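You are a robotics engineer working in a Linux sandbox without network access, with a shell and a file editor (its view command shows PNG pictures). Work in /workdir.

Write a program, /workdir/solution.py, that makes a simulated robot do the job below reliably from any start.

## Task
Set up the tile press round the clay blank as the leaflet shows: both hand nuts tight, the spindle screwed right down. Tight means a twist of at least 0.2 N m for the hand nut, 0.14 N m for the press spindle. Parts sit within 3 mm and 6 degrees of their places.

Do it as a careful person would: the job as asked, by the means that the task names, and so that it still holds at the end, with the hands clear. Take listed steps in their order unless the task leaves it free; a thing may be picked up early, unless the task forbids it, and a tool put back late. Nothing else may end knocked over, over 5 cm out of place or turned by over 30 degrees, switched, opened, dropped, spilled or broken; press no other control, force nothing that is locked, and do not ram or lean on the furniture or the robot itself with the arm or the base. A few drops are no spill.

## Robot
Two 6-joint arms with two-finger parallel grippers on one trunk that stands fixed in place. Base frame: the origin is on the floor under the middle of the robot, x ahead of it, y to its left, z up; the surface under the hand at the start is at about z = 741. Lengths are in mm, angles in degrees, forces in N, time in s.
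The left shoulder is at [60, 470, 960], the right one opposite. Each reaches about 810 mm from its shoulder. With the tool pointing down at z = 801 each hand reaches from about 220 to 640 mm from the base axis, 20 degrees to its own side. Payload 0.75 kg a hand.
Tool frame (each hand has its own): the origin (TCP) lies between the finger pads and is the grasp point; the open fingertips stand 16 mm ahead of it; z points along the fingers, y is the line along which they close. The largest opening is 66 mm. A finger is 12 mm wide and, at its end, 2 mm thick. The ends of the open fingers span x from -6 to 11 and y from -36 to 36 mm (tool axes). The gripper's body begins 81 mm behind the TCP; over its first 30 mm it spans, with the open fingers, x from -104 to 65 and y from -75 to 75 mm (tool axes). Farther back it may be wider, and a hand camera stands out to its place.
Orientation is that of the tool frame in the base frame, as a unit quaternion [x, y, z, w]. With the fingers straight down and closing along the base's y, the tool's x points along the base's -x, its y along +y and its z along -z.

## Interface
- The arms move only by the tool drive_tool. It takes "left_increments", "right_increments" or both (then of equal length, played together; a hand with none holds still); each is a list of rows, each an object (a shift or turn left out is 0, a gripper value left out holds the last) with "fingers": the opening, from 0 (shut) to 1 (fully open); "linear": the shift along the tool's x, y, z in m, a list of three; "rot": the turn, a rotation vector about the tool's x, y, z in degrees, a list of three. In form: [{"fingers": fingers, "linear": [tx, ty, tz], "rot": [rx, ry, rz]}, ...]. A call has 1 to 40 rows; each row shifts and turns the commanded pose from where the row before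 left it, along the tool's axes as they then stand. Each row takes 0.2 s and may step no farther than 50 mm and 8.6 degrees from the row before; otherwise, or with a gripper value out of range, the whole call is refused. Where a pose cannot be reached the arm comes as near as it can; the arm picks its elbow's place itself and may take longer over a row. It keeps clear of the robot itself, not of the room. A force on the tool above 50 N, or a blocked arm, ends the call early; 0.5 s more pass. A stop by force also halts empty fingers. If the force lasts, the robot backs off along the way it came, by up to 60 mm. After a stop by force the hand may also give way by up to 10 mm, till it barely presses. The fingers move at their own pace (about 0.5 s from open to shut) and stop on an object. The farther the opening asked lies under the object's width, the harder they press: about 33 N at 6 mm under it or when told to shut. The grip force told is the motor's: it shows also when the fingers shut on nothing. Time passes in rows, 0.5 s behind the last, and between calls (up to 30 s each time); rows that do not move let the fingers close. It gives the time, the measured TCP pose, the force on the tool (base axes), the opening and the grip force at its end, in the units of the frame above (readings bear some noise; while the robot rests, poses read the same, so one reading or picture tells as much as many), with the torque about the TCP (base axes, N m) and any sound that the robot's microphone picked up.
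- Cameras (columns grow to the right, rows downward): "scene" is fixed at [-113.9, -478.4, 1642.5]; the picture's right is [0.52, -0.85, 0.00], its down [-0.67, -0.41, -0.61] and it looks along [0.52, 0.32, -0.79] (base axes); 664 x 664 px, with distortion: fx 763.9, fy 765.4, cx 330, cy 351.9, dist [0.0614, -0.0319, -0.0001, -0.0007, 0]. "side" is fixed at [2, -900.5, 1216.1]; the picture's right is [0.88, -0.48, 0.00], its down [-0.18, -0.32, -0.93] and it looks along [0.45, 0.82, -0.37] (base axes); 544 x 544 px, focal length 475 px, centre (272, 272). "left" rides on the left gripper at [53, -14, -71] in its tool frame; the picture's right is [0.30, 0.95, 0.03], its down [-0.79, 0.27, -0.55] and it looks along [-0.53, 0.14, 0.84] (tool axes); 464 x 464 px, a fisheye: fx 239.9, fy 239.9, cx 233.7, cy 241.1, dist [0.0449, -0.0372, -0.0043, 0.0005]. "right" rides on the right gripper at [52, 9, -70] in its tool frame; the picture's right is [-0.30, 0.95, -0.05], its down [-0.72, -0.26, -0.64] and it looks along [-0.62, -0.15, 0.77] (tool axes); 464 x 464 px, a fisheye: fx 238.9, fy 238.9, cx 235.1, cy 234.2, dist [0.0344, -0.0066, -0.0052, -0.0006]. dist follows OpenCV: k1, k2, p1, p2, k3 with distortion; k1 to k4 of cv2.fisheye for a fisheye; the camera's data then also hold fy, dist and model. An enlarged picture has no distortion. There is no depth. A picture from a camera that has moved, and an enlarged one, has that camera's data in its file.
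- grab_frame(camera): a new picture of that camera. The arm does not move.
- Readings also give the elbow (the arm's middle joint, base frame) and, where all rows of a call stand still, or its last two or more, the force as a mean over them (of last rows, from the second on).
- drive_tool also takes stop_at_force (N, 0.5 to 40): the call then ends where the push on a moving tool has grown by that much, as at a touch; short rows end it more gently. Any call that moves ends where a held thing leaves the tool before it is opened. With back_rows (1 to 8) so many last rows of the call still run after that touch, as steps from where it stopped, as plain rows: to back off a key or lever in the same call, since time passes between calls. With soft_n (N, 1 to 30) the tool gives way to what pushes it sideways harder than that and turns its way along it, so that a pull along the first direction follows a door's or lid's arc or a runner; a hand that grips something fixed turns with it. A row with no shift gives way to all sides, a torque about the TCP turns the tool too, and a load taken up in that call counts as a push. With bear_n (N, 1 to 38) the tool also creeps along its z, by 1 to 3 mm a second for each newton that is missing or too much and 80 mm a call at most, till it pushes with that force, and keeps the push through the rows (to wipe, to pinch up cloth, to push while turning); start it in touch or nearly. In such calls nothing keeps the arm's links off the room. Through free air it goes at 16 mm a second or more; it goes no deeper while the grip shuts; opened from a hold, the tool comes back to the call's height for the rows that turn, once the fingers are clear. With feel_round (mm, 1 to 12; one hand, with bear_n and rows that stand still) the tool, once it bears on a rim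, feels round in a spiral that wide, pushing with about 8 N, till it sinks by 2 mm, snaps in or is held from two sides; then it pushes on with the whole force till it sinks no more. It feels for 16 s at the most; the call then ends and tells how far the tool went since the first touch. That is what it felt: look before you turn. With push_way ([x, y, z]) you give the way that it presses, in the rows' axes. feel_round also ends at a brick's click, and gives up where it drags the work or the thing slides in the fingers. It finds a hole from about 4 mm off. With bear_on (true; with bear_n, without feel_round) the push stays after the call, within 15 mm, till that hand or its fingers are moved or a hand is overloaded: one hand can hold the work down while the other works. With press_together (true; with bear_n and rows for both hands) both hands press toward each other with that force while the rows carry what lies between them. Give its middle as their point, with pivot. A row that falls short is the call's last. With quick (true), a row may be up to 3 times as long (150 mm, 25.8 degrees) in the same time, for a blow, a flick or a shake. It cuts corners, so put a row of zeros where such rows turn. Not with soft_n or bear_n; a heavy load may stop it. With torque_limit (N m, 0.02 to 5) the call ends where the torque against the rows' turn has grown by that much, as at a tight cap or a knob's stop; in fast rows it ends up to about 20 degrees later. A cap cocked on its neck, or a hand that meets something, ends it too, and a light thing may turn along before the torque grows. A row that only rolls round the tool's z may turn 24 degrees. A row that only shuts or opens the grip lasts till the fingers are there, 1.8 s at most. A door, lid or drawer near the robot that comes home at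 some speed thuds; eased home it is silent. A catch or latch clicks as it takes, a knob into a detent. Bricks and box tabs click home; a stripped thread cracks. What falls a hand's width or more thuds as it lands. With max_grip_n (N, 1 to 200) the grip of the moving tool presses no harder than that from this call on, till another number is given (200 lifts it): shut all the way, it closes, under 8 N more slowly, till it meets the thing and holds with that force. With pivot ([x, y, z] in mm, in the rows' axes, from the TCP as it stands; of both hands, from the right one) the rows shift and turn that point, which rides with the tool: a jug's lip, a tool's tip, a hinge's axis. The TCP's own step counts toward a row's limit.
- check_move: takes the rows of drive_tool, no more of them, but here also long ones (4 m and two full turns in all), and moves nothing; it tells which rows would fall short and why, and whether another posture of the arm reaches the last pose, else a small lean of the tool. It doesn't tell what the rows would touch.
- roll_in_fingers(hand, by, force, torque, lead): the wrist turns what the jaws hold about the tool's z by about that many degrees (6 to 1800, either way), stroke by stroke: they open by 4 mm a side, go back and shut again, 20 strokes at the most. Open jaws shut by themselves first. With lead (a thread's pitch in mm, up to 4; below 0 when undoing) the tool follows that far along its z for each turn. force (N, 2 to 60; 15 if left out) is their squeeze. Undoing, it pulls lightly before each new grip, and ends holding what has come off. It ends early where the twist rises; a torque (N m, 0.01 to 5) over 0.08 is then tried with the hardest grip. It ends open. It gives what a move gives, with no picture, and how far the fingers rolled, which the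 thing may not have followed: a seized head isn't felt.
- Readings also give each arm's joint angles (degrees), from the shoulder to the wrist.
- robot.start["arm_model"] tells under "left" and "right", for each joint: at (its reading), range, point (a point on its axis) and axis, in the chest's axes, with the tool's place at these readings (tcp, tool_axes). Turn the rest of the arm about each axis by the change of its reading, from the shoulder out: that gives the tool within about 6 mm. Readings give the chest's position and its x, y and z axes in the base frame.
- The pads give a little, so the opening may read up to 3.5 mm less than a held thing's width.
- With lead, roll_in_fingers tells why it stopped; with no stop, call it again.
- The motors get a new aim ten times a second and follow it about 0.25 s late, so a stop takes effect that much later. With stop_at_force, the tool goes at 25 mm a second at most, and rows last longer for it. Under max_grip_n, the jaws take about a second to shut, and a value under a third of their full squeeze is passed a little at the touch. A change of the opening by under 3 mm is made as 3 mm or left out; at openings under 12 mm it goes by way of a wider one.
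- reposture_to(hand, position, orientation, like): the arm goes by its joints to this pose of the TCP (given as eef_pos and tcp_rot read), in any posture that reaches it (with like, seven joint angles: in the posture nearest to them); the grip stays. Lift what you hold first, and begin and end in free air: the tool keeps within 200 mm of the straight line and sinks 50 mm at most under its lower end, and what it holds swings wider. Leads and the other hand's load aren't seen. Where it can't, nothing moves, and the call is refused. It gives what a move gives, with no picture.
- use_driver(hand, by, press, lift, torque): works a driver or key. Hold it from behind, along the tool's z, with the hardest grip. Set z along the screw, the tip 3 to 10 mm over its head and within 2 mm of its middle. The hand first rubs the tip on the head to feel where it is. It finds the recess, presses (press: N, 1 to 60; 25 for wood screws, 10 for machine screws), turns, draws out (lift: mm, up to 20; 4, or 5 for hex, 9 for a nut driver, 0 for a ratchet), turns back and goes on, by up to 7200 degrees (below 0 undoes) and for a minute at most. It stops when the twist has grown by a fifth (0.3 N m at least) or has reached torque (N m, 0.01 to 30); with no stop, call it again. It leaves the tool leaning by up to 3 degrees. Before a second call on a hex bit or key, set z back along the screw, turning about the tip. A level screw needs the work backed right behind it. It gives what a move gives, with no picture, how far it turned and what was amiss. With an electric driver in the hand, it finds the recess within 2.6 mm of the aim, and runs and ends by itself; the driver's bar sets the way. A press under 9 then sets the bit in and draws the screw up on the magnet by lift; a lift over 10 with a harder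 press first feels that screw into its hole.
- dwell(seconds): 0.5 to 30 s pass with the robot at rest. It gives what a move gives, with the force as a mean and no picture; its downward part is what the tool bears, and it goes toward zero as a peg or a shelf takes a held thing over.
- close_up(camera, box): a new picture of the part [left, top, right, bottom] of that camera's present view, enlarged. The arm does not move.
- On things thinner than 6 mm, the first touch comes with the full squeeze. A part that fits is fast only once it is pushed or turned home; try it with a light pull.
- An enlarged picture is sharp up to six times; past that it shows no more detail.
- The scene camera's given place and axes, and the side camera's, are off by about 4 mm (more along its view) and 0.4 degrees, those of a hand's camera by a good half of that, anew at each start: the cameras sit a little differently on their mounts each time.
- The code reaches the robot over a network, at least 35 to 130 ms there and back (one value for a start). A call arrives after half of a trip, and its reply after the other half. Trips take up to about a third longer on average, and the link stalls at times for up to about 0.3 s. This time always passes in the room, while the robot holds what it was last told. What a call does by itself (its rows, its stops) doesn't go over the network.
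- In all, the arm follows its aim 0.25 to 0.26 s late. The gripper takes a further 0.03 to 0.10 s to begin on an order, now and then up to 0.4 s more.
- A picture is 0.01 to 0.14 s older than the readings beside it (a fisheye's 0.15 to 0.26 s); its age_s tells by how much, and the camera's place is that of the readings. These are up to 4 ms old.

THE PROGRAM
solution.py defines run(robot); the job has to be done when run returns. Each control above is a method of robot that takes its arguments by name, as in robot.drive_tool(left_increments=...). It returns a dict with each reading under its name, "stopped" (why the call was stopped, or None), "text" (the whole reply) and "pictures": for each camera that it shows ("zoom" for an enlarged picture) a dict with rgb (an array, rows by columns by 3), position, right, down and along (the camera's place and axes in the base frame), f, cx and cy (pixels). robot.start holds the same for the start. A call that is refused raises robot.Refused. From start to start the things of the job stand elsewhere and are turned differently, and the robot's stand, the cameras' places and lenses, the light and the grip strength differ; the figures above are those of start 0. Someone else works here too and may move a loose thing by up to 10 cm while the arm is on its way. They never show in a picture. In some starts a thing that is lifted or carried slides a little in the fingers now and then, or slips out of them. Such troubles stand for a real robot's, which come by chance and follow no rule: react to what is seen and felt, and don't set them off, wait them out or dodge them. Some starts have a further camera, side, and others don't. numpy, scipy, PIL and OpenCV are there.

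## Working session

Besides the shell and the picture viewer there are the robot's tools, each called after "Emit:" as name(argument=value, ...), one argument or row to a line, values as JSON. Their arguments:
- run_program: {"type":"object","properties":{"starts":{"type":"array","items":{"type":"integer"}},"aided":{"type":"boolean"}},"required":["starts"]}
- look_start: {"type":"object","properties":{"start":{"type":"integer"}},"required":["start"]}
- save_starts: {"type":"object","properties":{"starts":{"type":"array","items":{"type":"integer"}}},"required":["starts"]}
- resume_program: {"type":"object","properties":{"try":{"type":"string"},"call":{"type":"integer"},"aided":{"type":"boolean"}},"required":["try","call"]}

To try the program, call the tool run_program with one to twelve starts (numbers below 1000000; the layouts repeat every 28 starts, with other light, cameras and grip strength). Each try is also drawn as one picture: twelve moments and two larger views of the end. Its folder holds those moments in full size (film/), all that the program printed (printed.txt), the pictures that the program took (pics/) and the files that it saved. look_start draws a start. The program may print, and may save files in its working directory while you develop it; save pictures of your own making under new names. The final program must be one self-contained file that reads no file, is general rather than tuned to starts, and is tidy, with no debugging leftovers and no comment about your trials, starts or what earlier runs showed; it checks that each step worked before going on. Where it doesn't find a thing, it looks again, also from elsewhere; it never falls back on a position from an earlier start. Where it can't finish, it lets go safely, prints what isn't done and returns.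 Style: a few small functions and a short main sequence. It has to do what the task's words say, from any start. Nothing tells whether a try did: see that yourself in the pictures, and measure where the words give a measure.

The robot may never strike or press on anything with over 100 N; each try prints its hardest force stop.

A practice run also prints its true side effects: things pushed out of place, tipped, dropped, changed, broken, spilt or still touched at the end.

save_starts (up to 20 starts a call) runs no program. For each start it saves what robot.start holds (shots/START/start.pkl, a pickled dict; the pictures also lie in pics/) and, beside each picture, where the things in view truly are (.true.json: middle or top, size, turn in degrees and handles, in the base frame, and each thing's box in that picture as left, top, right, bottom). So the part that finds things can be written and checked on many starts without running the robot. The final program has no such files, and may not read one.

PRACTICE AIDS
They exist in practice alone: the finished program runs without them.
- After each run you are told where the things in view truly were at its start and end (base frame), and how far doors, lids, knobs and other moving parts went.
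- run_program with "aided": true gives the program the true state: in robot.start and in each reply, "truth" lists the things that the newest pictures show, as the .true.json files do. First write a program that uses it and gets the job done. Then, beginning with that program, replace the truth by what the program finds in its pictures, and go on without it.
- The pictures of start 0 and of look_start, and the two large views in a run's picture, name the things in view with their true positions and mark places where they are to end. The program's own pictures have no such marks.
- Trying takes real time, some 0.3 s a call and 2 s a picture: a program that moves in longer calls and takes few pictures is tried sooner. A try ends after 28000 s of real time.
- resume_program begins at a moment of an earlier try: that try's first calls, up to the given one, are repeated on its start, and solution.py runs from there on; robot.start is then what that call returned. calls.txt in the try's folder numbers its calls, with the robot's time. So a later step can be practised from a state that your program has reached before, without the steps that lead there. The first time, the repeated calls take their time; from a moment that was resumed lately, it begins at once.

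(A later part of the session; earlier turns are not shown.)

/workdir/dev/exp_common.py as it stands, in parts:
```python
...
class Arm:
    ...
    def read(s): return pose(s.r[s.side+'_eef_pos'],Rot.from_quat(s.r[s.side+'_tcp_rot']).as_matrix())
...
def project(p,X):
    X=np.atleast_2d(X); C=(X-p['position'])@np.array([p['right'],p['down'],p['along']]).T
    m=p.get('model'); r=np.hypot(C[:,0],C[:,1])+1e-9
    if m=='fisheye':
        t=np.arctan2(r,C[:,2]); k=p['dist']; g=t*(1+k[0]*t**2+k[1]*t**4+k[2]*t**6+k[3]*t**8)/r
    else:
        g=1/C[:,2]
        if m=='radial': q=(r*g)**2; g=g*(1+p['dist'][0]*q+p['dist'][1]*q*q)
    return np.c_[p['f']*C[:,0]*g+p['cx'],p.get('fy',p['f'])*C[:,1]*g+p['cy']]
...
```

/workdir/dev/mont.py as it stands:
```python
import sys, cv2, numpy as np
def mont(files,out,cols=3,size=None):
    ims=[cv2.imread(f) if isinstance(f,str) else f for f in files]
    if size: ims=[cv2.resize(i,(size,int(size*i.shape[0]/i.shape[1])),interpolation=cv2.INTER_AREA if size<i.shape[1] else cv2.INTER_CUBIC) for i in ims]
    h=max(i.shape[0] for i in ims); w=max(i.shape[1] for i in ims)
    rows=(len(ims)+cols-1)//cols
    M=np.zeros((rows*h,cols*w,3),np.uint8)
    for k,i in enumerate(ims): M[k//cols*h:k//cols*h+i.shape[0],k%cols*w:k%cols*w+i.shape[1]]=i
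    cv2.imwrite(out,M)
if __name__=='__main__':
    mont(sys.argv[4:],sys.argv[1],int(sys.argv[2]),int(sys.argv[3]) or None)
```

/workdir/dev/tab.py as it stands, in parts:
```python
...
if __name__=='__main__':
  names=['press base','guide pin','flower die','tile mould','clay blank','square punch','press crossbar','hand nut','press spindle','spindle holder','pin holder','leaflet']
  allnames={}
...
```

View /tmp/m1.png

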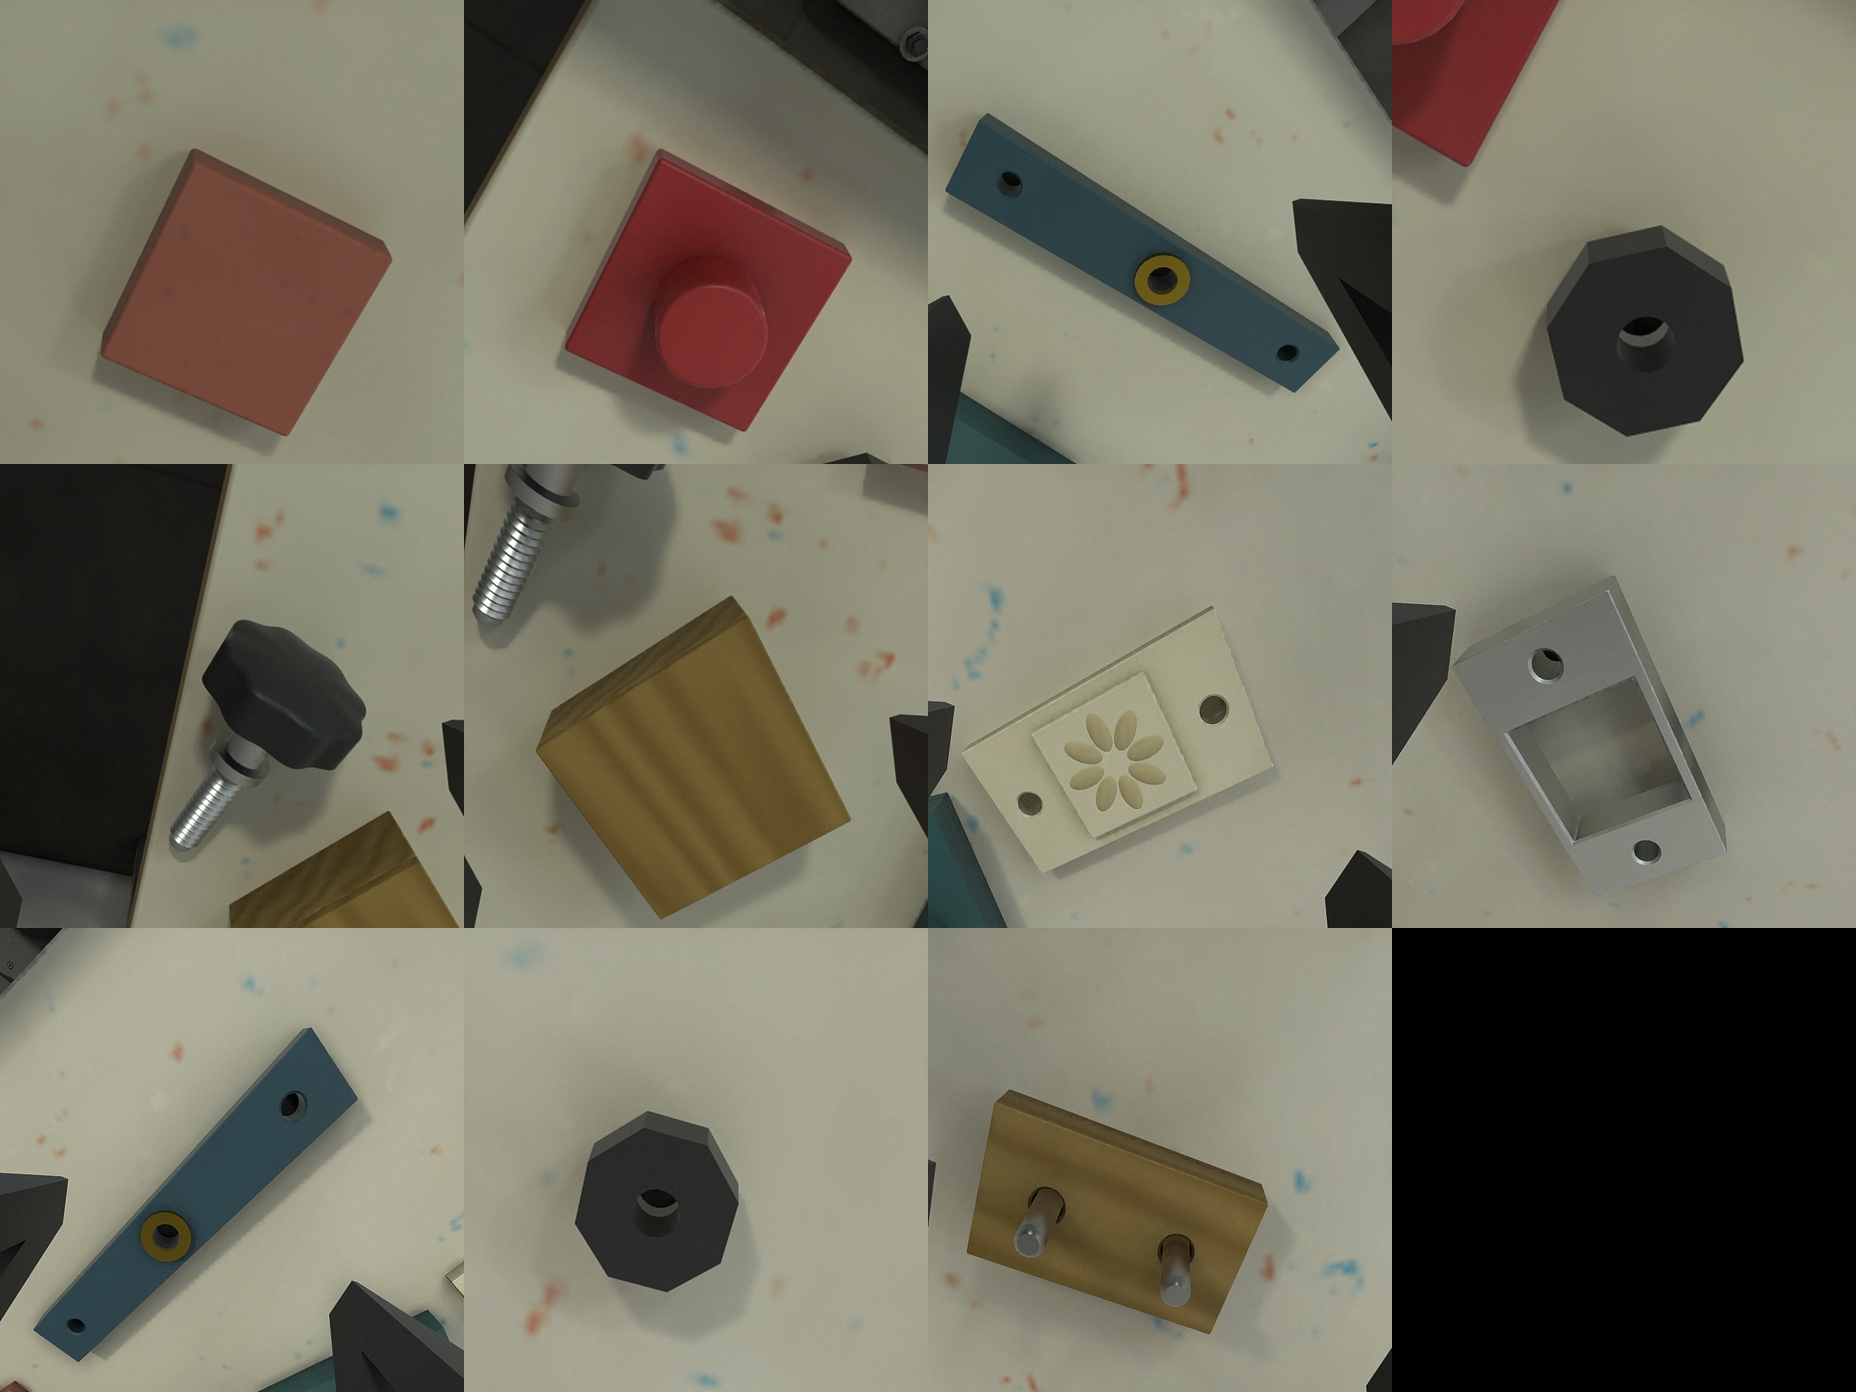

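View /tmp/m2.png

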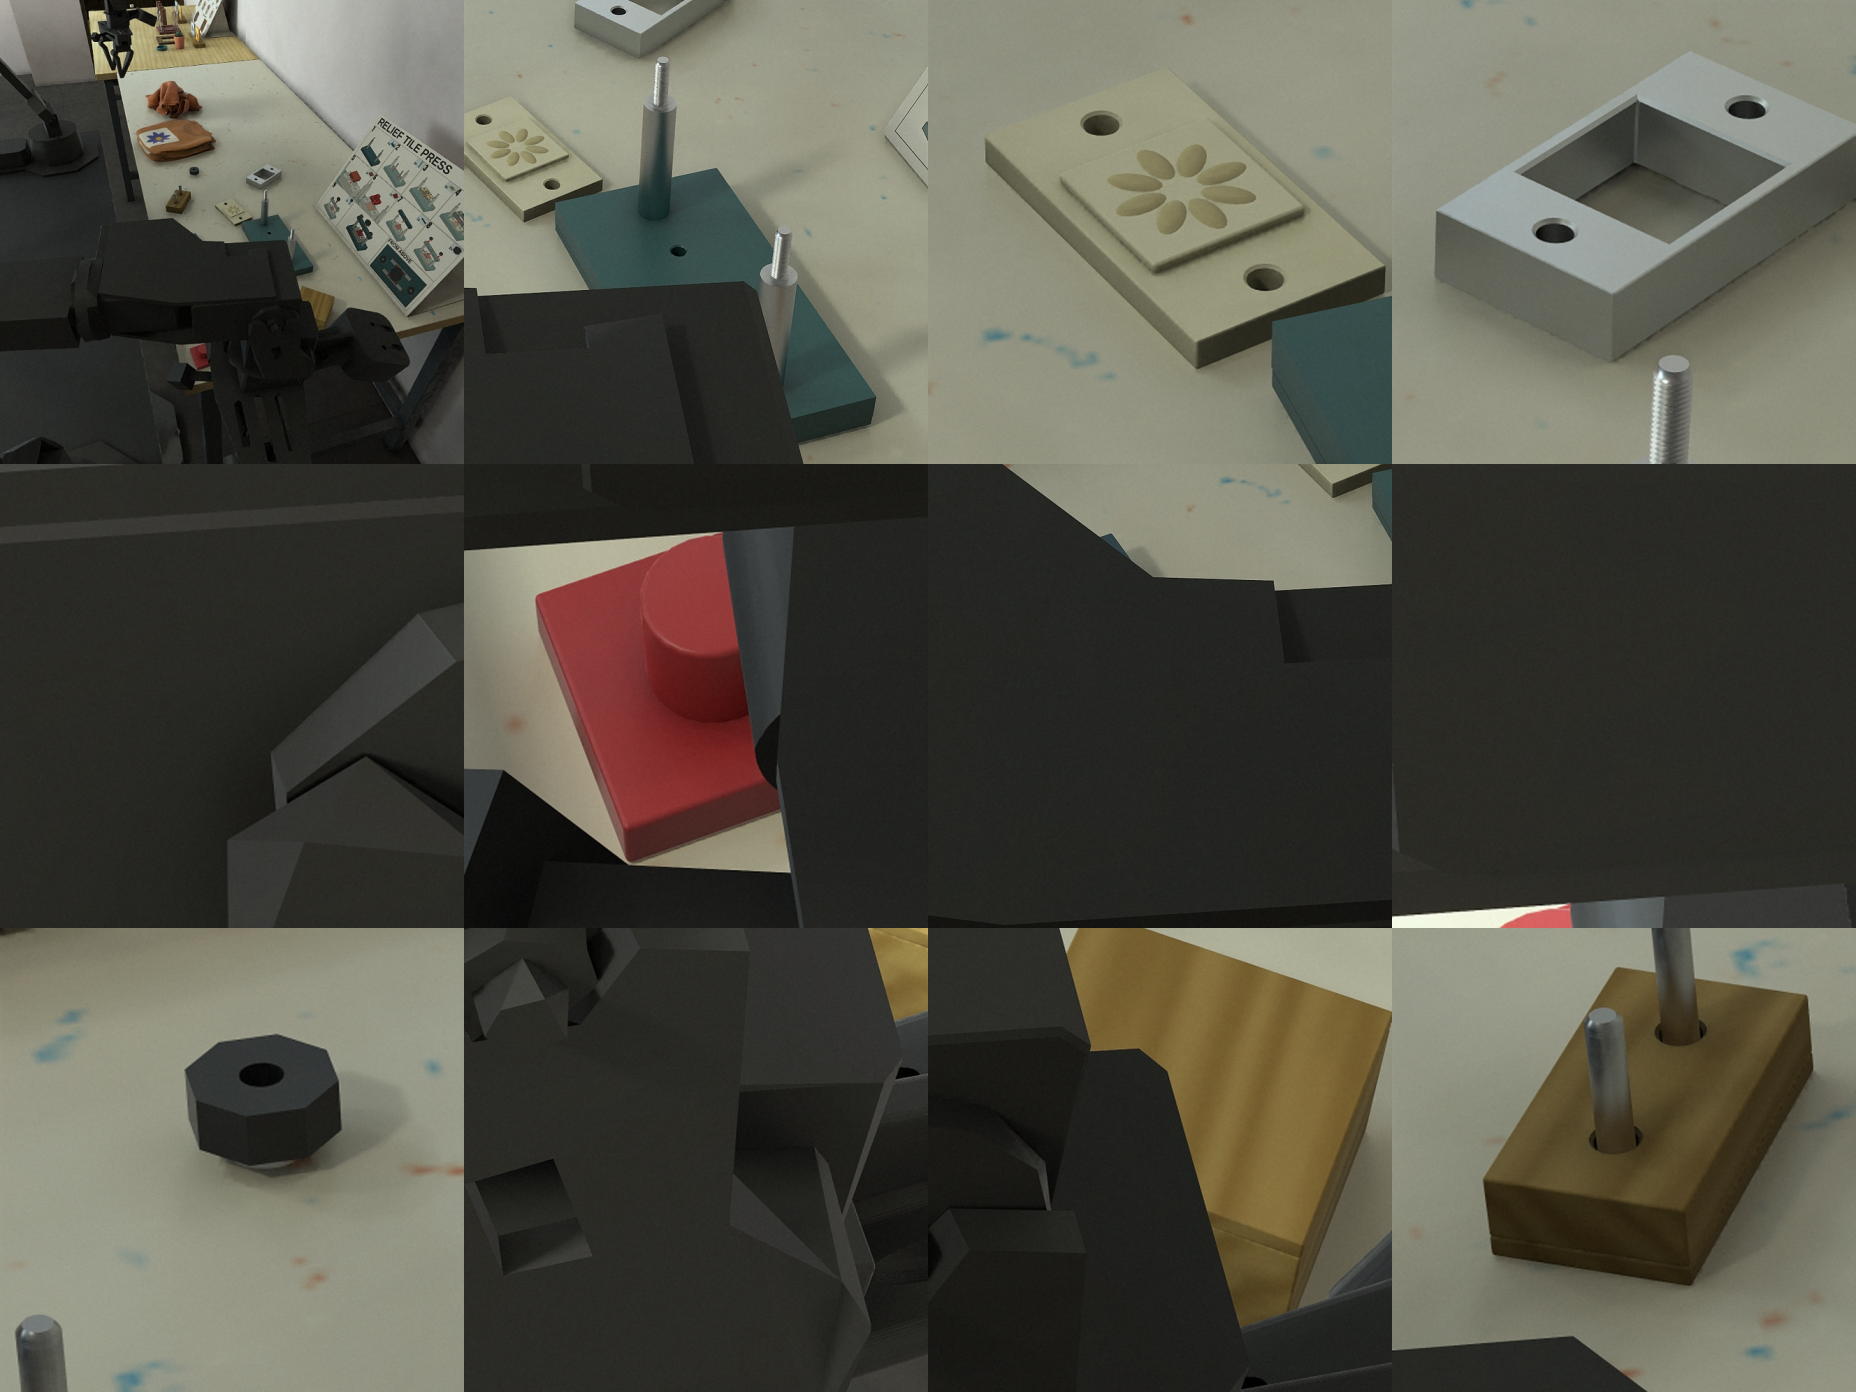

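```bash
cd /workdir; mkdir -p src; cat > src/10_geometry.py <<'E'
import cv2
import numpy as np
from scipy.optimize import least_squares
from scipy.spatial import ConvexHull
from scipy.spatial.transform import Rotation

inv, norm = np.linalg.inv, np.linalg.norm
X, Y, Z = np.eye(3)


# ---------------------------------------------------------------- poses (4 x 4; mm and degrees)

def pose(place=(0, 0, 0), axes=np.eye(3)):
    result = np.eye(4)
    result[:3, :3], result[:3, 3] = axes, place
    return result


def turn(vector):
    return cv2.Rodrigues(np.radians(np.asarray(vector, float)))[0]


def turn_vector(axes):
    return Rotation.from_matrix(axes[:3, :3]).as_rotvec(degrees=True)


def shift(x=0.0, y=0.0, z=0.0):
    return pose((x, y, z))


def spin(angle, axis=Z):
    return pose(axes=turn(axis * angle))


def apply(frame, points):
    return np.asarray(points) @ frame[:3, :3].T + frame[:3, 3]


def nudged(frame, step):
    """The frame shifted by step[:3] and turned about its own origin by step[3:6]."""
    return pose(frame[:3, 3] + step[:3], turn(step[3:6]) @ frame[:3, :3])


def gap(goal, frame):
    """The step that nudges the frame onto the goal."""
    return np.r_[goal[:3, 3] - frame[:3, 3], turn_vector(goal[:3, :3] @ frame[:3, :3].T)]


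def heading(vector):
    return np.degrees(np.arctan2(vector[1], vector[0]))


def tilt(frame):
    return np.degrees(np.arccos(np.clip(frame[2, 2], -1, 1)))


def unit(vectors):
    return vectors / (norm(vectors, axis=-1, keepdims=True) + 1e-12)
E
cat > src/20_shapes.py <<'E'


# ---------------------------------------------------------------- shapes

def ring(radius, x=0.0, corners=32):
    angles = (np.arange(corners) + 0.5) * 2 * np.pi / corners
    return np.c_[x + radius * np.cos(angles), radius * np.sin(angles)]


def rect(length, width, x=0.0, y=0.0):
    return np.array([[1, 1], [-1, 1], [-1, -1], [1, -1]]) * [length / 2, width / 2] + [x, y]


def at_height(outline, z):
    return np.c_[outline, np.full(len(outline), float(z))]


def hull(points):
    """A convex solid, as rows of outward normal and offset."""
    return np.unique(ConvexHull(points).equations.round(4), axis=0)


def prism(outline, low, high):
    outline = outline[::2] if len(outline) > 16 else outline
    return hull(np.r_[at_height(outline, low), at_height(outline, high)])


def placed(solids, frame):
    back = inv(frame)
    return [planes @ back for planes in solids]


def distance(points, solids):
    """Roughly how far each point is outside the nearest solid."""
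    return np.min([(points @ s[:, :3].T + s[:, 3]).max(1) for s in solids] + [np.full(len(points), 1e3)], 0)


def hidden(points, eye, solids, inset=0.4):
    """Which points the solids hide from the eye."""
    result = np.zeros(len(points), bool)
    for planes in solids:
        near = points @ planes[:, :3].T + planes[:, 3] + inset
        far = planes[:, :3] @ eye + planes[:, 3] + inset
        cross = near / (near - far + 1e-9)
        enter = np.where(near > 0, np.where(far > 0, 2, cross), 0).max(1)
        leave = np.where((near <= 0) & (far > 0), cross, 1).min(1)
        result |= enter < leave
    return result


def edge_samples(start, end, face_a, face_b, smooth=False, weight=1.0):
    """Points on an edge: place, direction, both faces' normals, whether it's on a curved wall, weight."""
    length = norm(end - start)
    count = max(1, int(round(min(length / 2, 2.5 * np.sqrt(length)))))
    points = start + np.outer((np.arange(count) + 0.5) / count, end - start)
    return np.c_[points, np.tile(np.r_[(end - start) / length, face_a, face_b, smooth, weight], (count, 1))]


def prism_edges(outline, low, high):
    foot, top = at_height(outline, low), at_height(outline, high)
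    walls = unit(np.cross(top - np.roll(top, 1, 0), Z))
    for i, wall in enumerate(walls):
        yield edge_samples(top[i - 1], top[i], Z, wall)
        yield edge_samples(foot[i - 1], foot[i], -Z, wall, weight=0.6)
        yield edge_samples(foot[i - 1], top[i - 1], walls[i - 1], wall, smooth=len(outline) > 8)


def mark_edges(outline, z):
    points = at_height(outline, z)
    return [edge_samples(points[i - 1], points[i], Z, Z) for i in range(len(points))]


class Shape:
    """Upright prisms (outline, low, high) with marks (outline, height) such as holes on their tops."""

    def __init__(self, prisms, marks=(), turns=2, walls=None):
        self.edges = np.vstack([e for p in prisms for e in prism_edges(*p)] + [e for m in marks for e in mark_edges(*m)])
        self.solids = [prism(*p) for p in walls or prisms]
        self.height = max(high for _, _, high in prisms)
        self.radius = max(norm(outline, axis=1).max() for outline, _, _ in prisms)
        self.turns = turns

    def visible(self, frame, eye, blockers=()):
        """Places, directions and weights of the edge points that the eye sees."""
        local = apply(inv(frame), eye)
        sight = unit(local - self.edges[:, :3])
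        front_a, front_b = (sight * self.edges[:, 6:9]).sum(1) > 0, (sight * self.edges[:, 9:12]).sum(1) > 0
        edges = self.edges[np.where(self.edges[:, 12] > 0, front_a != front_b, front_a | front_b)]
        edges = edges[~hidden(edges[:, :3], local, self.solids)]
        edges = edges[~hidden(apply(frame, edges[:, :3]), eye, blockers)]
        return apply(frame, edges[:, :3]), edges[:, 3:6] @ frame[:3, :3].T, edges[:, 13]
E
cat > src/30_view.py <<'E'


# ---------------------------------------------------------------- pictures

def camera_pose(picture):
    axes = np.array([picture["right"], picture["down"], picture["along"]]).T
    return pose(picture["position"], Rotation.from_matrix(axes).as_matrix())


class View:
    """A picture with its lens and the pose of its camera."""

    def __init__(self, picture, frame=None):
        self.frame = camera_pose(picture) if frame is None else frame
        self.rgb = picture["rgb"]
        self.size = self.rgb.shape[0]
        self.focal = np.array([picture["f"], picture.get("fy", picture["f"])])
        self.centre = np.array([picture["cx"], picture["cy"]])
        self.lens, self.dist = picture.get("model"), picture.get("dist")
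        self.slopes = {}

    @property
    def eye(self):
        return self.frame[:3, 3]

    def project(self, points):
        local = (np.atleast_2d(points) - self.eye) @ self.frame[:3, :3]
        off = norm(local[:, :2], axis=1) + 1e-9
        gain = 1 / np.maximum(local[:, 2], 1e-3)
        if self.lens == "fisheye":
            angle = np.arctan2(off, local[:, 2])
            gain = angle * np.polyval([*self.dist[::-1], 1], angle ** 2) / off
        elif self.lens == "radial":
            gain = gain * np.polyval([self.dist[1], self.dist[0], 1], np.minimum(off * gain, 1) ** 2)
        return local[:, :2] * gain[:, None] * self.focal + self.centre - 0.5

    def contains(self, pixels, border=3):
        inside = np.all((pixels > border) & (pixels < self.size - 1 - border), -1)
        return inside & (norm(pixels - self.centre, axis=-1) < 0.56 * self.size) if self.lens == "fisheye" else inside

    def pixels_per_mm(self, point):
        return self.focal[0] / norm(point - self.eye)

    def slope(self, blur):
        """Colour gradients along columns and rows, in units of the picture's grain."""
        if blur not in self.slopes:
            image = np.log(cv2.GaussianBlur(self.rgb.astype(np.float32), (0, 0), blur) + 40)
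            pair = [cv2.Sobel(image, cv2.CV_32F, *way) / 8 for way in ((1, 0), (0, 1))]
            grain = 1.5 * np.median(norm(pair[0][::3, ::3], axis=2)) + 0.004 / blur
            self.slopes[blur] = [part / grain for part in pair]
        return self.slopes[blur]

    def contrast(self, pixels, normals, blur):
        """Edge strength across the normals at rows of pixels."""
        grid = pixels.astype(np.float32)
        across, down = (cv2.remap(part, grid, None, cv2.INTER_LINEAR) for part in self.slope(blur))
        a, b = normals[:, :1, None], normals[:, 1:, None]
        crossing, along = norm(across * a + down * b, axis=2), norm(down * a - across * b, axis=2)
        return np.maximum(crossing - 1.2 * along, 0)

    def outline(self, shape, frame, blockers):
        """Visible edge points of a shape: places, pixels, normals in the picture and weights."""
        points, ways, weights = shape.visible(frame, self.eye, blockers)
        pixels = self.project(points)
        normals = unit(self.project(points + 0.2 * ways) - pixels)[:, ::-1] * [1, -1]
        keep = self.contains(pixels)
        return points[keep], pixels[keep], normals[keep], weights[keep]


def edge_offsets(view, pixels, normals, reach):
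    """For each outline point the way to the likeliest edge along its normal, and that edge's clearness."""
    blur = 1.0 if reach < 8 else 1.6
    steps = np.arange(-np.ceil(reach) - 1, np.ceil(reach) + 2)
    profile = view.contrast(pixels[:, None] + steps[:, None] * normals[:, None], normals, blur)
    before, middle, after = profile[:, :-2], profile[:, 1:-1], profile[:, 2:]
    clear = np.where((middle >= before) & (middle > after), middle ** 2 / (middle ** 2 + 6), 0)
    best = np.arange(len(pixels)), np.argmax(clear * np.exp(-1.5 * (steps[1:-1] / reach) ** 2), 1)
    between = 0.5 * (after - before)[best] / np.maximum((2 * middle - before - after)[best], 1e-6)
    return steps[1:-1][best[1]] + np.clip(between, -0.5, 0.5), clear[best]


def edge_equations(view, shape, frame, blockers, pivot, reach):
    """Normal equations for the nudge about the pivot that lays the shape on the picture's edges."""
    points, pixels, normals, weights = view.outline(shape, frame, blockers)
    if len(points) < 8:
        return np.zeros((6, 6)), np.zeros(6), np.zeros(2)
    offsets, clear = edge_offsets(view, pixels, normals, reach)
    rates = np.stack([((view.project(points + 0.1 * way) - pixels) * normals).sum(1) * 10 for way in (X, Y, Z)], 1)
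    rates = np.c_[rates, np.radians(np.cross(points - pivot, rates))]
    trust = weights * clear / (1 + (offsets / (0.35 * reach)) ** 2) ** 2
    weighted = rates.T * trust / (0.5 * reach) ** 2
    return weighted @ rates, weighted @ offsets, np.array([(weights * clear * (abs(offsets) < 2)).sum(), weights.sum()])


def fit(view, members, frame, slack, reach, blockers=()):
    """Fits a rigid group of (shape, pose in the group) to the view. Gives its pose and the share of edges found."""
    start, stiffness = frame, np.diag(1 / np.square(slack, dtype=float))
    widest = np.clip(reach * view.pixels_per_mm(frame[:3, 3]), 4, 40)
    for band in np.r_[np.geomspace(widest, 3, 7), 3, 3]:
        solids = [placed(shape.solids, frame @ local) for shape, local in members]
        parts = [edge_equations(view, shape, frame @ local, sum(solids[:i] + solids[i + 1:], list(blockers)),
                                frame[:3, 3], band) for i, (shape, local) in enumerate(members)]
        matrix, vector, (found, total) = (sum(terms) for terms in zip(*parts))
        frame = nudged(frame, np.linalg.solve(matrix + stiffness, vector + stiffness @ gap(start, frame)))
    return frame, found / (total + 10)
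E
cat > dev/models.py <<'E'
import sys,glob,pickle
for f in ['10_geometry','20_shapes','30_view']: exec(open(f'/workdir/src/{f}.py').read())
sys.path.insert(0,'/workdir/dev')
from mont import mont
def petals(r,a,b,z,ph=0):
    out=[]
    for k in range(8):
        e=ring(1,corners=12)*[a,b]+[r,0]; R=turn(Z*(45*k+ph))[:2,:2]; out.append((e@R.T,z))
    return out
def star(r,d,n=7):
    a=np.arange(8*n)*2*np.pi/(8*n); q=r-d+d*np.cos(n*a); return np.c_[q*np.cos(a),q*np.sin(a)]
PAR={
'press base':(dict(h=20,px=75,pr=9,ph=95,sr=4,sh=124,hx=36,hr=5,w=100),lambda h,px,pr,ph,sr,sh,hx,hr,w:Shape([(rect(200,w),0,h)]+[(ring(pr,s*px),h,ph) for s in(1,-1)]+[(ring(sr,s*px,16),ph,sh) for s in(1,-1)],[(ring(hr,s*hx),h) for s in (1,-1)])),
'flower die':(dict(w=56,h=10,b=45,bh=13,hx=36,hr=5,r=11,a=7,c=3.3),lambda w,h,b,bh,hx,hr,r,a,c:Shape([(rect(100,w),0,h),(rect(b,b),h,bh)],[(ring(hr,s*hx),h) for s in (1,-1)]+petals(r,a,c,bh))),
'tile mould':(dict(w=56,h=20,b=47,hx=36,hr=5),lambda w,h,b,hx,hr:Shape([(rect(100,w),0,h)],[(ring(hr,s*hx),h) for s in (1,-1)]+[(rect(b,b),h)])),
'clay blank':(dict(h=11),lambda h:Shape([(rect(43,43),0,h)])),
'square punch':(dict(h=10,r=11,t=28),lambda h,r,t:Shape([(rect(45.2,45.2),0,h),(ring(r),h,t)])),
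'press crossbar':(dict(w=32,h=16,r=11,t=19,ir=6,hx=75,hr=5),lambda w,h,r,t,ir,hx,hr:Shape([(rect(190,w),0,h),(ring(r),h,t)],[(ring(hr,s*hx),h) for s in (1,-1)]+[(ring(ir),t)])),
'hand nut':(dict(l=3,h=16,ir=4.3,cr=9),lambda l,h,ir,cr:Shape([(ring(16.24,corners=8),l,h),(ring(cr),0,l)],[(ring(ir),h)])),
'pin holder':(dict(w=44,h=20,px=20,hr=5,pr=4,pt=49),lambda w,h,px,hr,pr,pt:Shape([(rect(80,w),0,h)]+[(ring(pr,s*px),h-5,pt) for s in (1,-1)],[(ring(hr,s*px),h) for s in (1,-1)])),
}
def S(s): return np.diag([s,s,s,1.])
def draw(view,members,frame,img=None,col=(0,255,0),k=2,blockers=()):
    if img is None: img=cv2.resize(view.rgb[...,::-1],None,fx=k,fy=k,interpolation=cv2.INTER_CUBIC)
    for sh,loc in members:
        _,px,_,_=view.outline(sh,frame@loc,blockers)
        for p in px: cv2.circle(img,tuple(int(v) for v in ((p+.5)*k-.5)*16),16,col,-1,cv2.LINE_AA,4)
    return img
def tpose(t): return pose([*t['centre'][:2],t['foot_top_z'][0]],turn(Z*t['yaw']))
def slide(view,shape,frame,reach,blockers=()):
    pts,px,nn,w=view.outline(shape,frame,blockers)
    if len(pts)<10: return np.zeros(3)
    i=np.linspace(0,len(px)-1,min(len(px),150)).astype(int); ppm=view.pixels_per_mm(frame[:3,3])
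    g=np.arange(-reach*ppm,reach*ppm,3); D=np.stack(np.meshgrid(g,g),-1).reshape(-1,2)
    c=view.contrast(px[i][:,None]+D[None],nn[i],2.0); sc=(w[i,None]*c**2/(c**2+16)).sum(0); d=D[sc.argmax()]
    m=pts.mean(0); ray=unit(m-view.eye); a=unit(np.cross(ray,[1,2,3])); b=np.cross(ray,a)
    J=np.array([view.project(m+v)[0]-view.project(m)[0] for v in (a,b)]).T
    k=np.linalg.solve(J,d); return a*k[0]+b*k[1]
E
cat > /tmp/a.py <<'E'
exec(open('/workdir/dev/models.py').read())
import time
res={}; ims=[]
for name,(par,mk) in PAR.items():
    obs=[]
    for st in (0,17,14):
        L=pickle.load(open(f'runs/005_start{st}/log.pkl','rb')); T=L[0]['start']['truth']
        s=sum([t for t in T if t['name']=='press base'][0]['size'])/425
        for l in L[1:]:
            if l['tag']!=name: continue
            v=View(l['pic']); t=min([t for t in T if t['name']==name],key=lambda t:norm(v.project(t['centre'])-v.size/2))
            F=tpose(t); sh=mk(**par); F[:3,3]+=slide(v,sh,F@S(s),22)
            F,sc=fit(v,[(sh,S(s))],F,[10,10,10,3,3,3],2)
            if sc>.35: obs.append([v,F,s,sc])
    keys=list(par); par=dict(par)
    for it in range(7):
        H=np.zeros((len(keys),)*2); g=np.zeros(len(keys)); sh=mk(**par); shs=[mk(**dict(par,**{k:par[k]+1e-3})) for k in keys]
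        for o in obs:
            v,F,s,_=o; o[1],o[3]=fit(v,[(sh,S(s))],F,[10,10,10,3,3,3],1); F=o[1]
            pts,px,nn,w=v.outline(sh,F@S(s),()); allp=apply(F@S(s),sh.edges[:,:3])
            idx=np.array([np.argmin(((allp-p)**2).sum(1)) for p in pts])
            reach=max(3,[2.5,2,1.5,1,.7,.5,.5][it]*v.pixels_per_mm(F[:3,3])); off,cl=edge_offsets(v,px,nn,reach)
            r=np.stack([((v.project(pts+.1*a)-px)*nn).sum(1)*10 for a in (X,Y,Z)],1); Jp=np.c_[r,np.radians(np.cross(pts-F[:3,3],r))]
            Jk=np.stack([((apply(F@S(s),q.edges[idx,:3])-pts)*r).sum(1)*1e3 if len(q.edges)==len(sh.edges) else 0*off for q in shs],1)
            W=w*cl/(1+(off/(.35*reach))**2)**2
            A=Jp.T*W@Jp+np.eye(6)*.01; B=Jp.T*W@Jk
            H+=Jk.T*W@Jk-B.T@np.linalg.solve(A,B); g+=Jk.T*W@off-B.T@np.linalg.solve(A,Jp.T*W@off)
        d=np.linalg.solve(H+np.eye(len(keys)),g)
        for k,x in zip(keys,d): par[k]+=x
    print(name,{k:round(float(x),2) for k,x in par.items()},[round(float(o[3]),2) for o in obs])
    o=max(obs,key=lambda o:o[3]+(o[0].size>500)); ims.append(draw(o[0],[(mk(**par),S(o[2]))],o[1],k=1))
mont(ims,'/tmp/m1.png',4,500)
E
time python3 /tmp/a.py
```

```text
press base {'h': 19.15, 'px': 75.03, 'pr': 9.01, 'ph': 94.41, 'sr': 3.78, 'sh': 122.73, 'hx': 37.59, 'hr': 4.1, 'w': 100.0} [0.76, 0.71, 0.6, 0.6, 0.71]
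flower die {'w': 55.81, 'h': 8.33, 'b': 44.72, 'bh': 12.03, 'hx': 38.12, 'hr': 4.65, 'r': 12.05, 'a': 7.36, 'c': 3.65} [0.79, 0.89, 0.74, 0.91, 0.8, 0.89]
tile mould {'w': 55.74, 'h': 19.47, 'b': 46.81, 'hx': 37.35, 'hr': 4.62} [0.72, 0.76, 0.6, 0.7, 0.75]
clay blank {'h': 10.21} [0.79, 0.61, 0.81, 0.78, 0.8]
square punch {'h': 8.84, 'r': 11.03, 't': 26.77} [0.81, 0.83, 0.42, 0.82, 0.5, 0.85]
press crossbar {'w': 31.85, 'h': 14.66, 'r': 12.07, 't': 18.49, 'ir': 6.45, 'hx': 75.0, 'hr': 4.7} [0.94, 0.9, 0.9, 0.93, 0.86]
hand nut {'l': 1.98, 'h': 16.14, 'ir': 4.36, 'cr': 9.0} [0.43, 0.36]
pin holder {'w': 43.92, 'h': 19.54, 'px': 20.07, 'hr': 5.5, 'pr': 4.05, 'pt': 48.8} [0.78, 0.8, 0.76, 0.83, 0.84, 0.84]
real	0m16.449s
user	0m14.846s
sys	0m1.961s
```

View /tmp/m1.png

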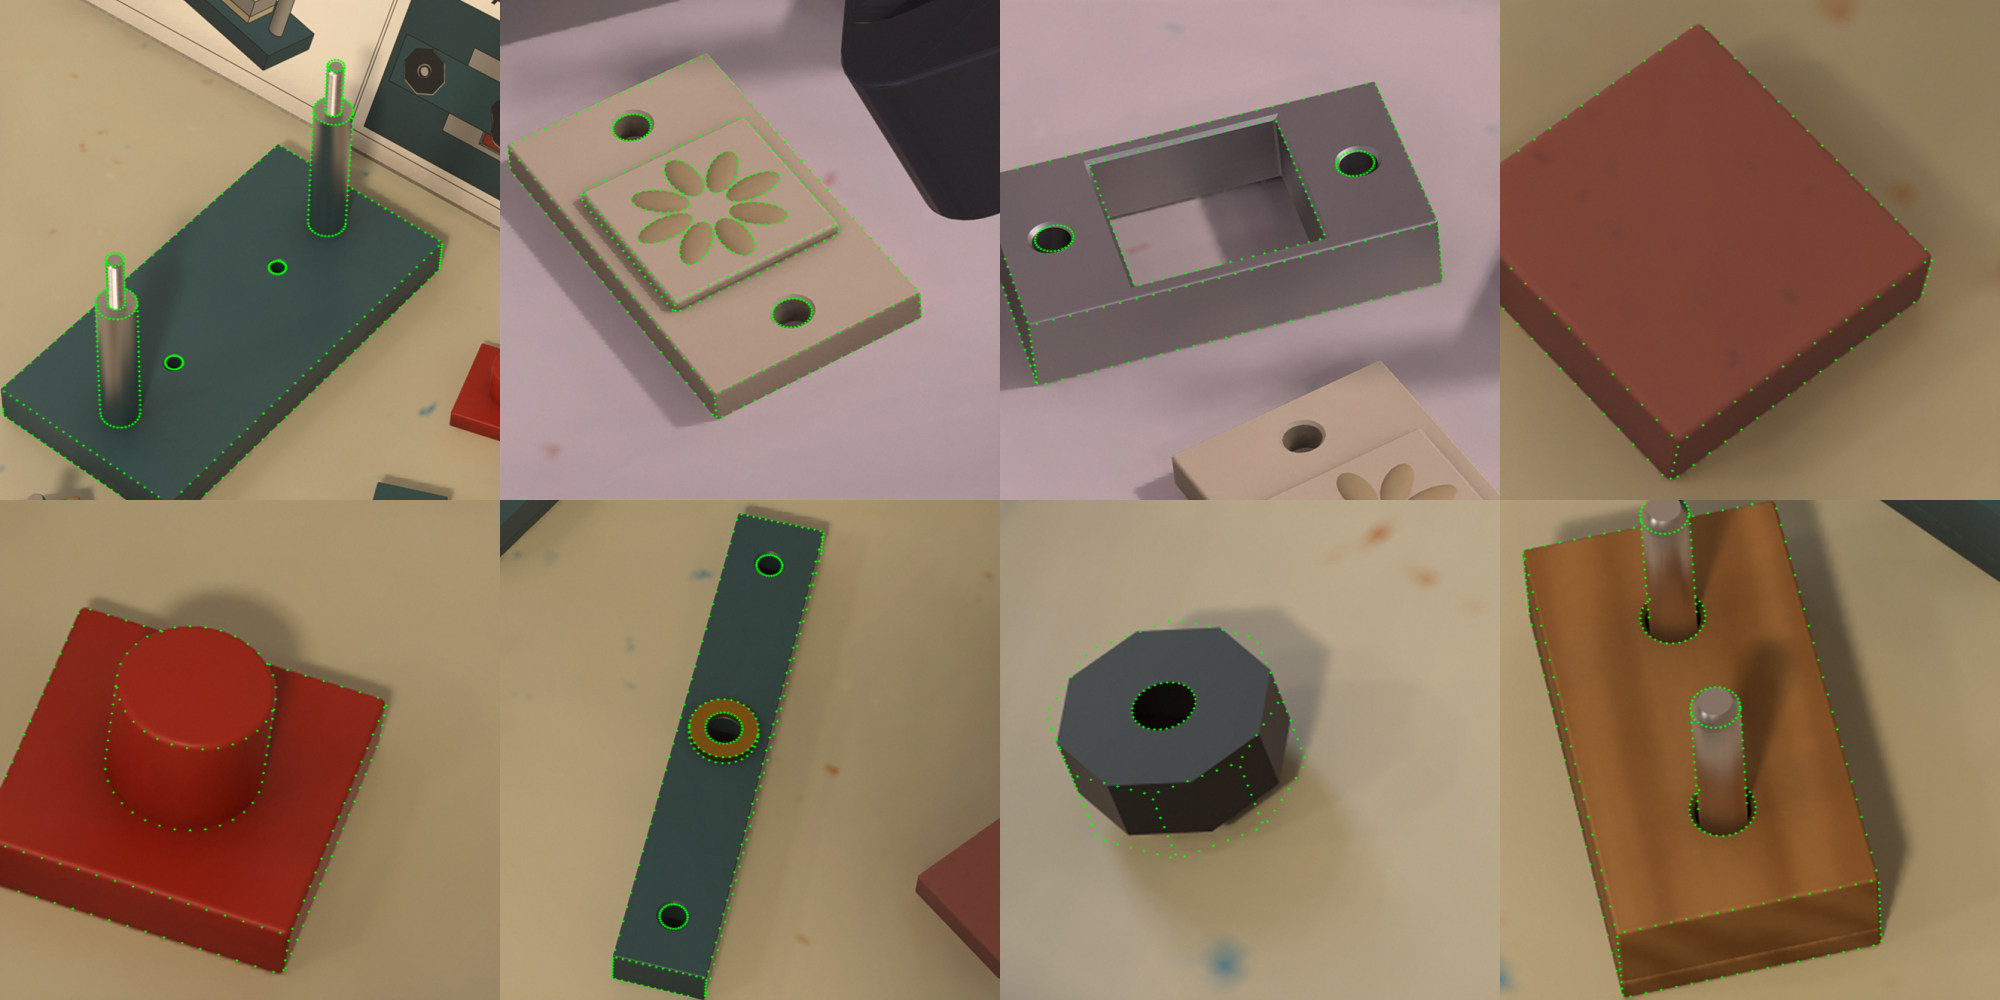

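```bash
cd /workdir; python3 - <<'E'
import re
s=open('dev/models.py').read()
s=s.replace("sh=124,hx=36,hr=5,w=100","sh=123.5,hx=37.7,hr=4.3,w=100").replace("w=56,h=10,b=45,bh=13,hx=36,hr=5,r=11,a=7,c=3.3","w=56,h=9,b=45,bh=13,hx=37.9,hr=4.7,r=12,a=7.3,c=3.6").replace("b=47,hx=36,hr=5","b=46.8,hx=37.7,hr=4.7").replace("r=11,t=19,ir=6,hx=75,hr=5","r=12,t=19,ir=6.4,hx=75,hr=4.7").replace("ring(16.24,corners=8)","ring(15,corners=8)@turn(Z*22.5)[:2,:2]").replace("px=20,hr=5,","px=20,hr=5.5,")
open('dev/models.py','w').write(s)
s=open('src/20_shapes.py').read()
s=s.replace("foot, top = at_height(outline, low), at_height(outline, high)\n    walls","foot, top = at_height(outline, low + BEVEL), at_height(outline, high - BEVEL)\n    walls").replace("def ring(","BEVEL = 0.3\n\n\ndef ring(")
open('src/20_shapes.py','w').write(s)
E
cat > /tmp/a.py <<'E'
exec(open('/workdir/dev/models.py').read())
st=int(sys.argv[1])
L=pickle.load(open(f'runs/005_start{st}/log.pkl','rb')); T=L[0]['start']['truth']
s=sum([t for t in T if t['name']=='press base'][0]['size'])/425
SHP={n:mk(**p) for n,(p,mk) in PAR.items()}
mem=[(SHP[t['name']],tpose(t)@S(s)) for t in T if t['name'] in SHP]
out=[]; ims=[]
for l in L[1:]:
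    if l['tag']!='cal': continue
    v=View(l['pic']); C=pose(v.eye); m=[(sh,inv(C)@F) for sh,F in mem]
    o=[v.outline(sh,F,()) for sh,F in mem]; pts,px,nn,w=[np.concatenate(x)[::9] for x in zip(*o)]
    g=np.arange(-6,6.1,.75); W=np.stack(np.meshgrid(g,g,g[::2]),-1).reshape(-1,3); Rm=Rotation.from_rotvec(W,degrees=True).as_matrix()
    P=np.einsum('kij,nj->nki',Rm,pts-v.eye)+v.eye; U=v.project(P.reshape(-1,3)).reshape(len(pts),-1,2)
    c=v.contrast(U,nn,1.6); k=(c**2/(c**2+16)).sum(0).argmax()
    F,sc=fit(v,m,pose(v.eye,Rm[k]),[10,10,10,3,3,3],1e-9) if 0 else (None,0)
    F=pose(v.eye,Rm[k]); 
    class V2(View):
        def pixels_per_mm(s,p): return 1
    v.__class__=V2
    F,sc=fit(v,m,F,[10,10,10,3,3,3],10); F,sc=fit(v,m,F,[10,10,10,3,3,3],5)
    D=C@inv(F)  # true = D @ read
    r=l['read']; side=l['cam']; Tr=pose(r[side+'_eef_pos'],Rotation.from_quat(r[side+'_tcp_rot']).as_matrix())
    out.append(dict(side=side,sc=sc,D=D,Tr=Tr,cam=v.frame,q=r[side+'_joint angles'],cmd=l['cmd'],read=r))
    if len(out)%10==0: ims.append(draw(v,m,F,k=1))
pickle.dump(out,open(f'/tmp/cal{st}.pkl','wb')); mont(ims,f'/tmp/m{st}.png',3)
E
export OMP_NUM_THREADS=1 OPENBLAS_NUM_THREADS=1; time (python3 /tmp/a.py 0 & python3 /tmp/a.py 14; wait; python3 /tmp/a.py 17)
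cat > /tmp/b.py <<'E'
exec(open('/workdir/dev/models.py').read())
np.set_printoptions(suppress=True,linewidth=200,precision=1)
for st in (0,14,17):
  O=pickle.load(open(f'/tmp/cal{st}.pkl','rb'))
  for side in ('right','left'):
    G=np.array([gap(o['D']@o['Tr'],o['Tr']) for o in O if o['side']==side and o['sc']>.45])
    print(st,side,len(G),G.mean(0),G.std(0))
O=pickle.load(open(f'/tmp/cal14.pkl','rb'))
for o in O[:14]: print(round(o['sc'],2),np.array(o['q'])[[0,1,3,4,5,6]],gap(o['D']@o['Tr'],o['Tr']))
E
python3 /tmp/b.py
```

```text
0 right 29 [ 0.1 -2.   5.7  1.5  2.8 -2.2] [1.8 2.9 1.2 0.6 0.3 0.4]
0 left 23 [ 3.5  5.   1.6  1.3  1.5 -0.4] [1.9 1.8 1.  0.2 0.4 0.2]
14 right 28 [ 0.4 -0.1 -2.2 -0.5 -0.5 -0.1] [1.1 0.9 0.7 0.4 0.4 0.1]
14 left 27 [-0.9 -9.1  3.   0.3 -3.7 -3.2] [1.7 2.4 1.5 0.7 0.3 0.5]
17 right 26 [ 1.8 -6.1  0.7  0.7  4.   1.3] [1.2 2.2 1.4 1.  0.3 0.6]
17 left 30 [ 3.4  5.3 -0.5  2.5  1.4  2.8] [2.5 2.9 1.1 0.6 0.7 0.3]
0.41 [  25.9    8.5  109.3    0.    62.6 -112.2] [-0.9 -0.6 -1.7 -0.7 -0.8  0.1]
0.58 [ 44.7  24.8  86.4   4.6  73.2 -83.5] [-0.5 -0.6 -2.2 -0.6 -0.9  0.1]
0.55 [ 52.4  24.7  85.8  -0.1  70.9 -62.8] [-0.3 -0.3 -2.1 -0.6 -0.9  0. ]
0.65 [ 66.1  29.8  68.3 -34.3 102.7  91.5] [-0.3  1.1 -1.4 -0.1 -0.9 -0. ]
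0.64 [ 31.7  -8.2 121.2  -0.2  67.4 -42.3] [-0.2  0.2 -1.7 -0.9 -0.4  0.1]
0.79 [ 35.1  36.3  52.7  -3.  103.8 120.2] [ 2.  -1.6 -2.7  0.  -0.1 -0.4]
0.59 [ 25.9  20.3  77.9  -0.1  82.6 -58. ] [-1.3  0.9 -1.2 -1.1 -0.7 -0.1]
0.58 [  30.3   20.6   86.9   -3.3   77.1 -147.6] [ 2.2 -0.9 -4.1 -0.4 -0.1 -0.1]
0.57 [ 55.2  15.5  85.1  -0.5  80.6 -36.8] [ 1.4  0.2 -1.5 -0.7 -0.4 -0.1]
0.74 [ 26.9  31.6  58.6  -0.6 100.3  72.7] [ 1.5 -0.6 -4.1 -0.2  0.3 -0.3]
0.6 [ 57.   26.7  85.4  -0.7  69.  -22.5] [-0.   0.2 -2.  -0.7 -0.5  0. ]
0.52 [ 40.   18.   86.7   0.3  88.9 -92.8] [-0.7 -1.2 -2.1 -0.6 -1.   0.1]
0.74 [ 48.5  19.3  91.   -0.3  69.4 136.6] [ 0.2 -0.1 -1.7  0.1 -0.7 -0. ]
0.65 [ 41.3   3.4 104.6   0.2  72.4 -48.2] [-0.  -0.1 -2.1 -0.8 -0.6  0. ]
real	0m51.693s
user	1m15.691s
sys	0m1.346s
```

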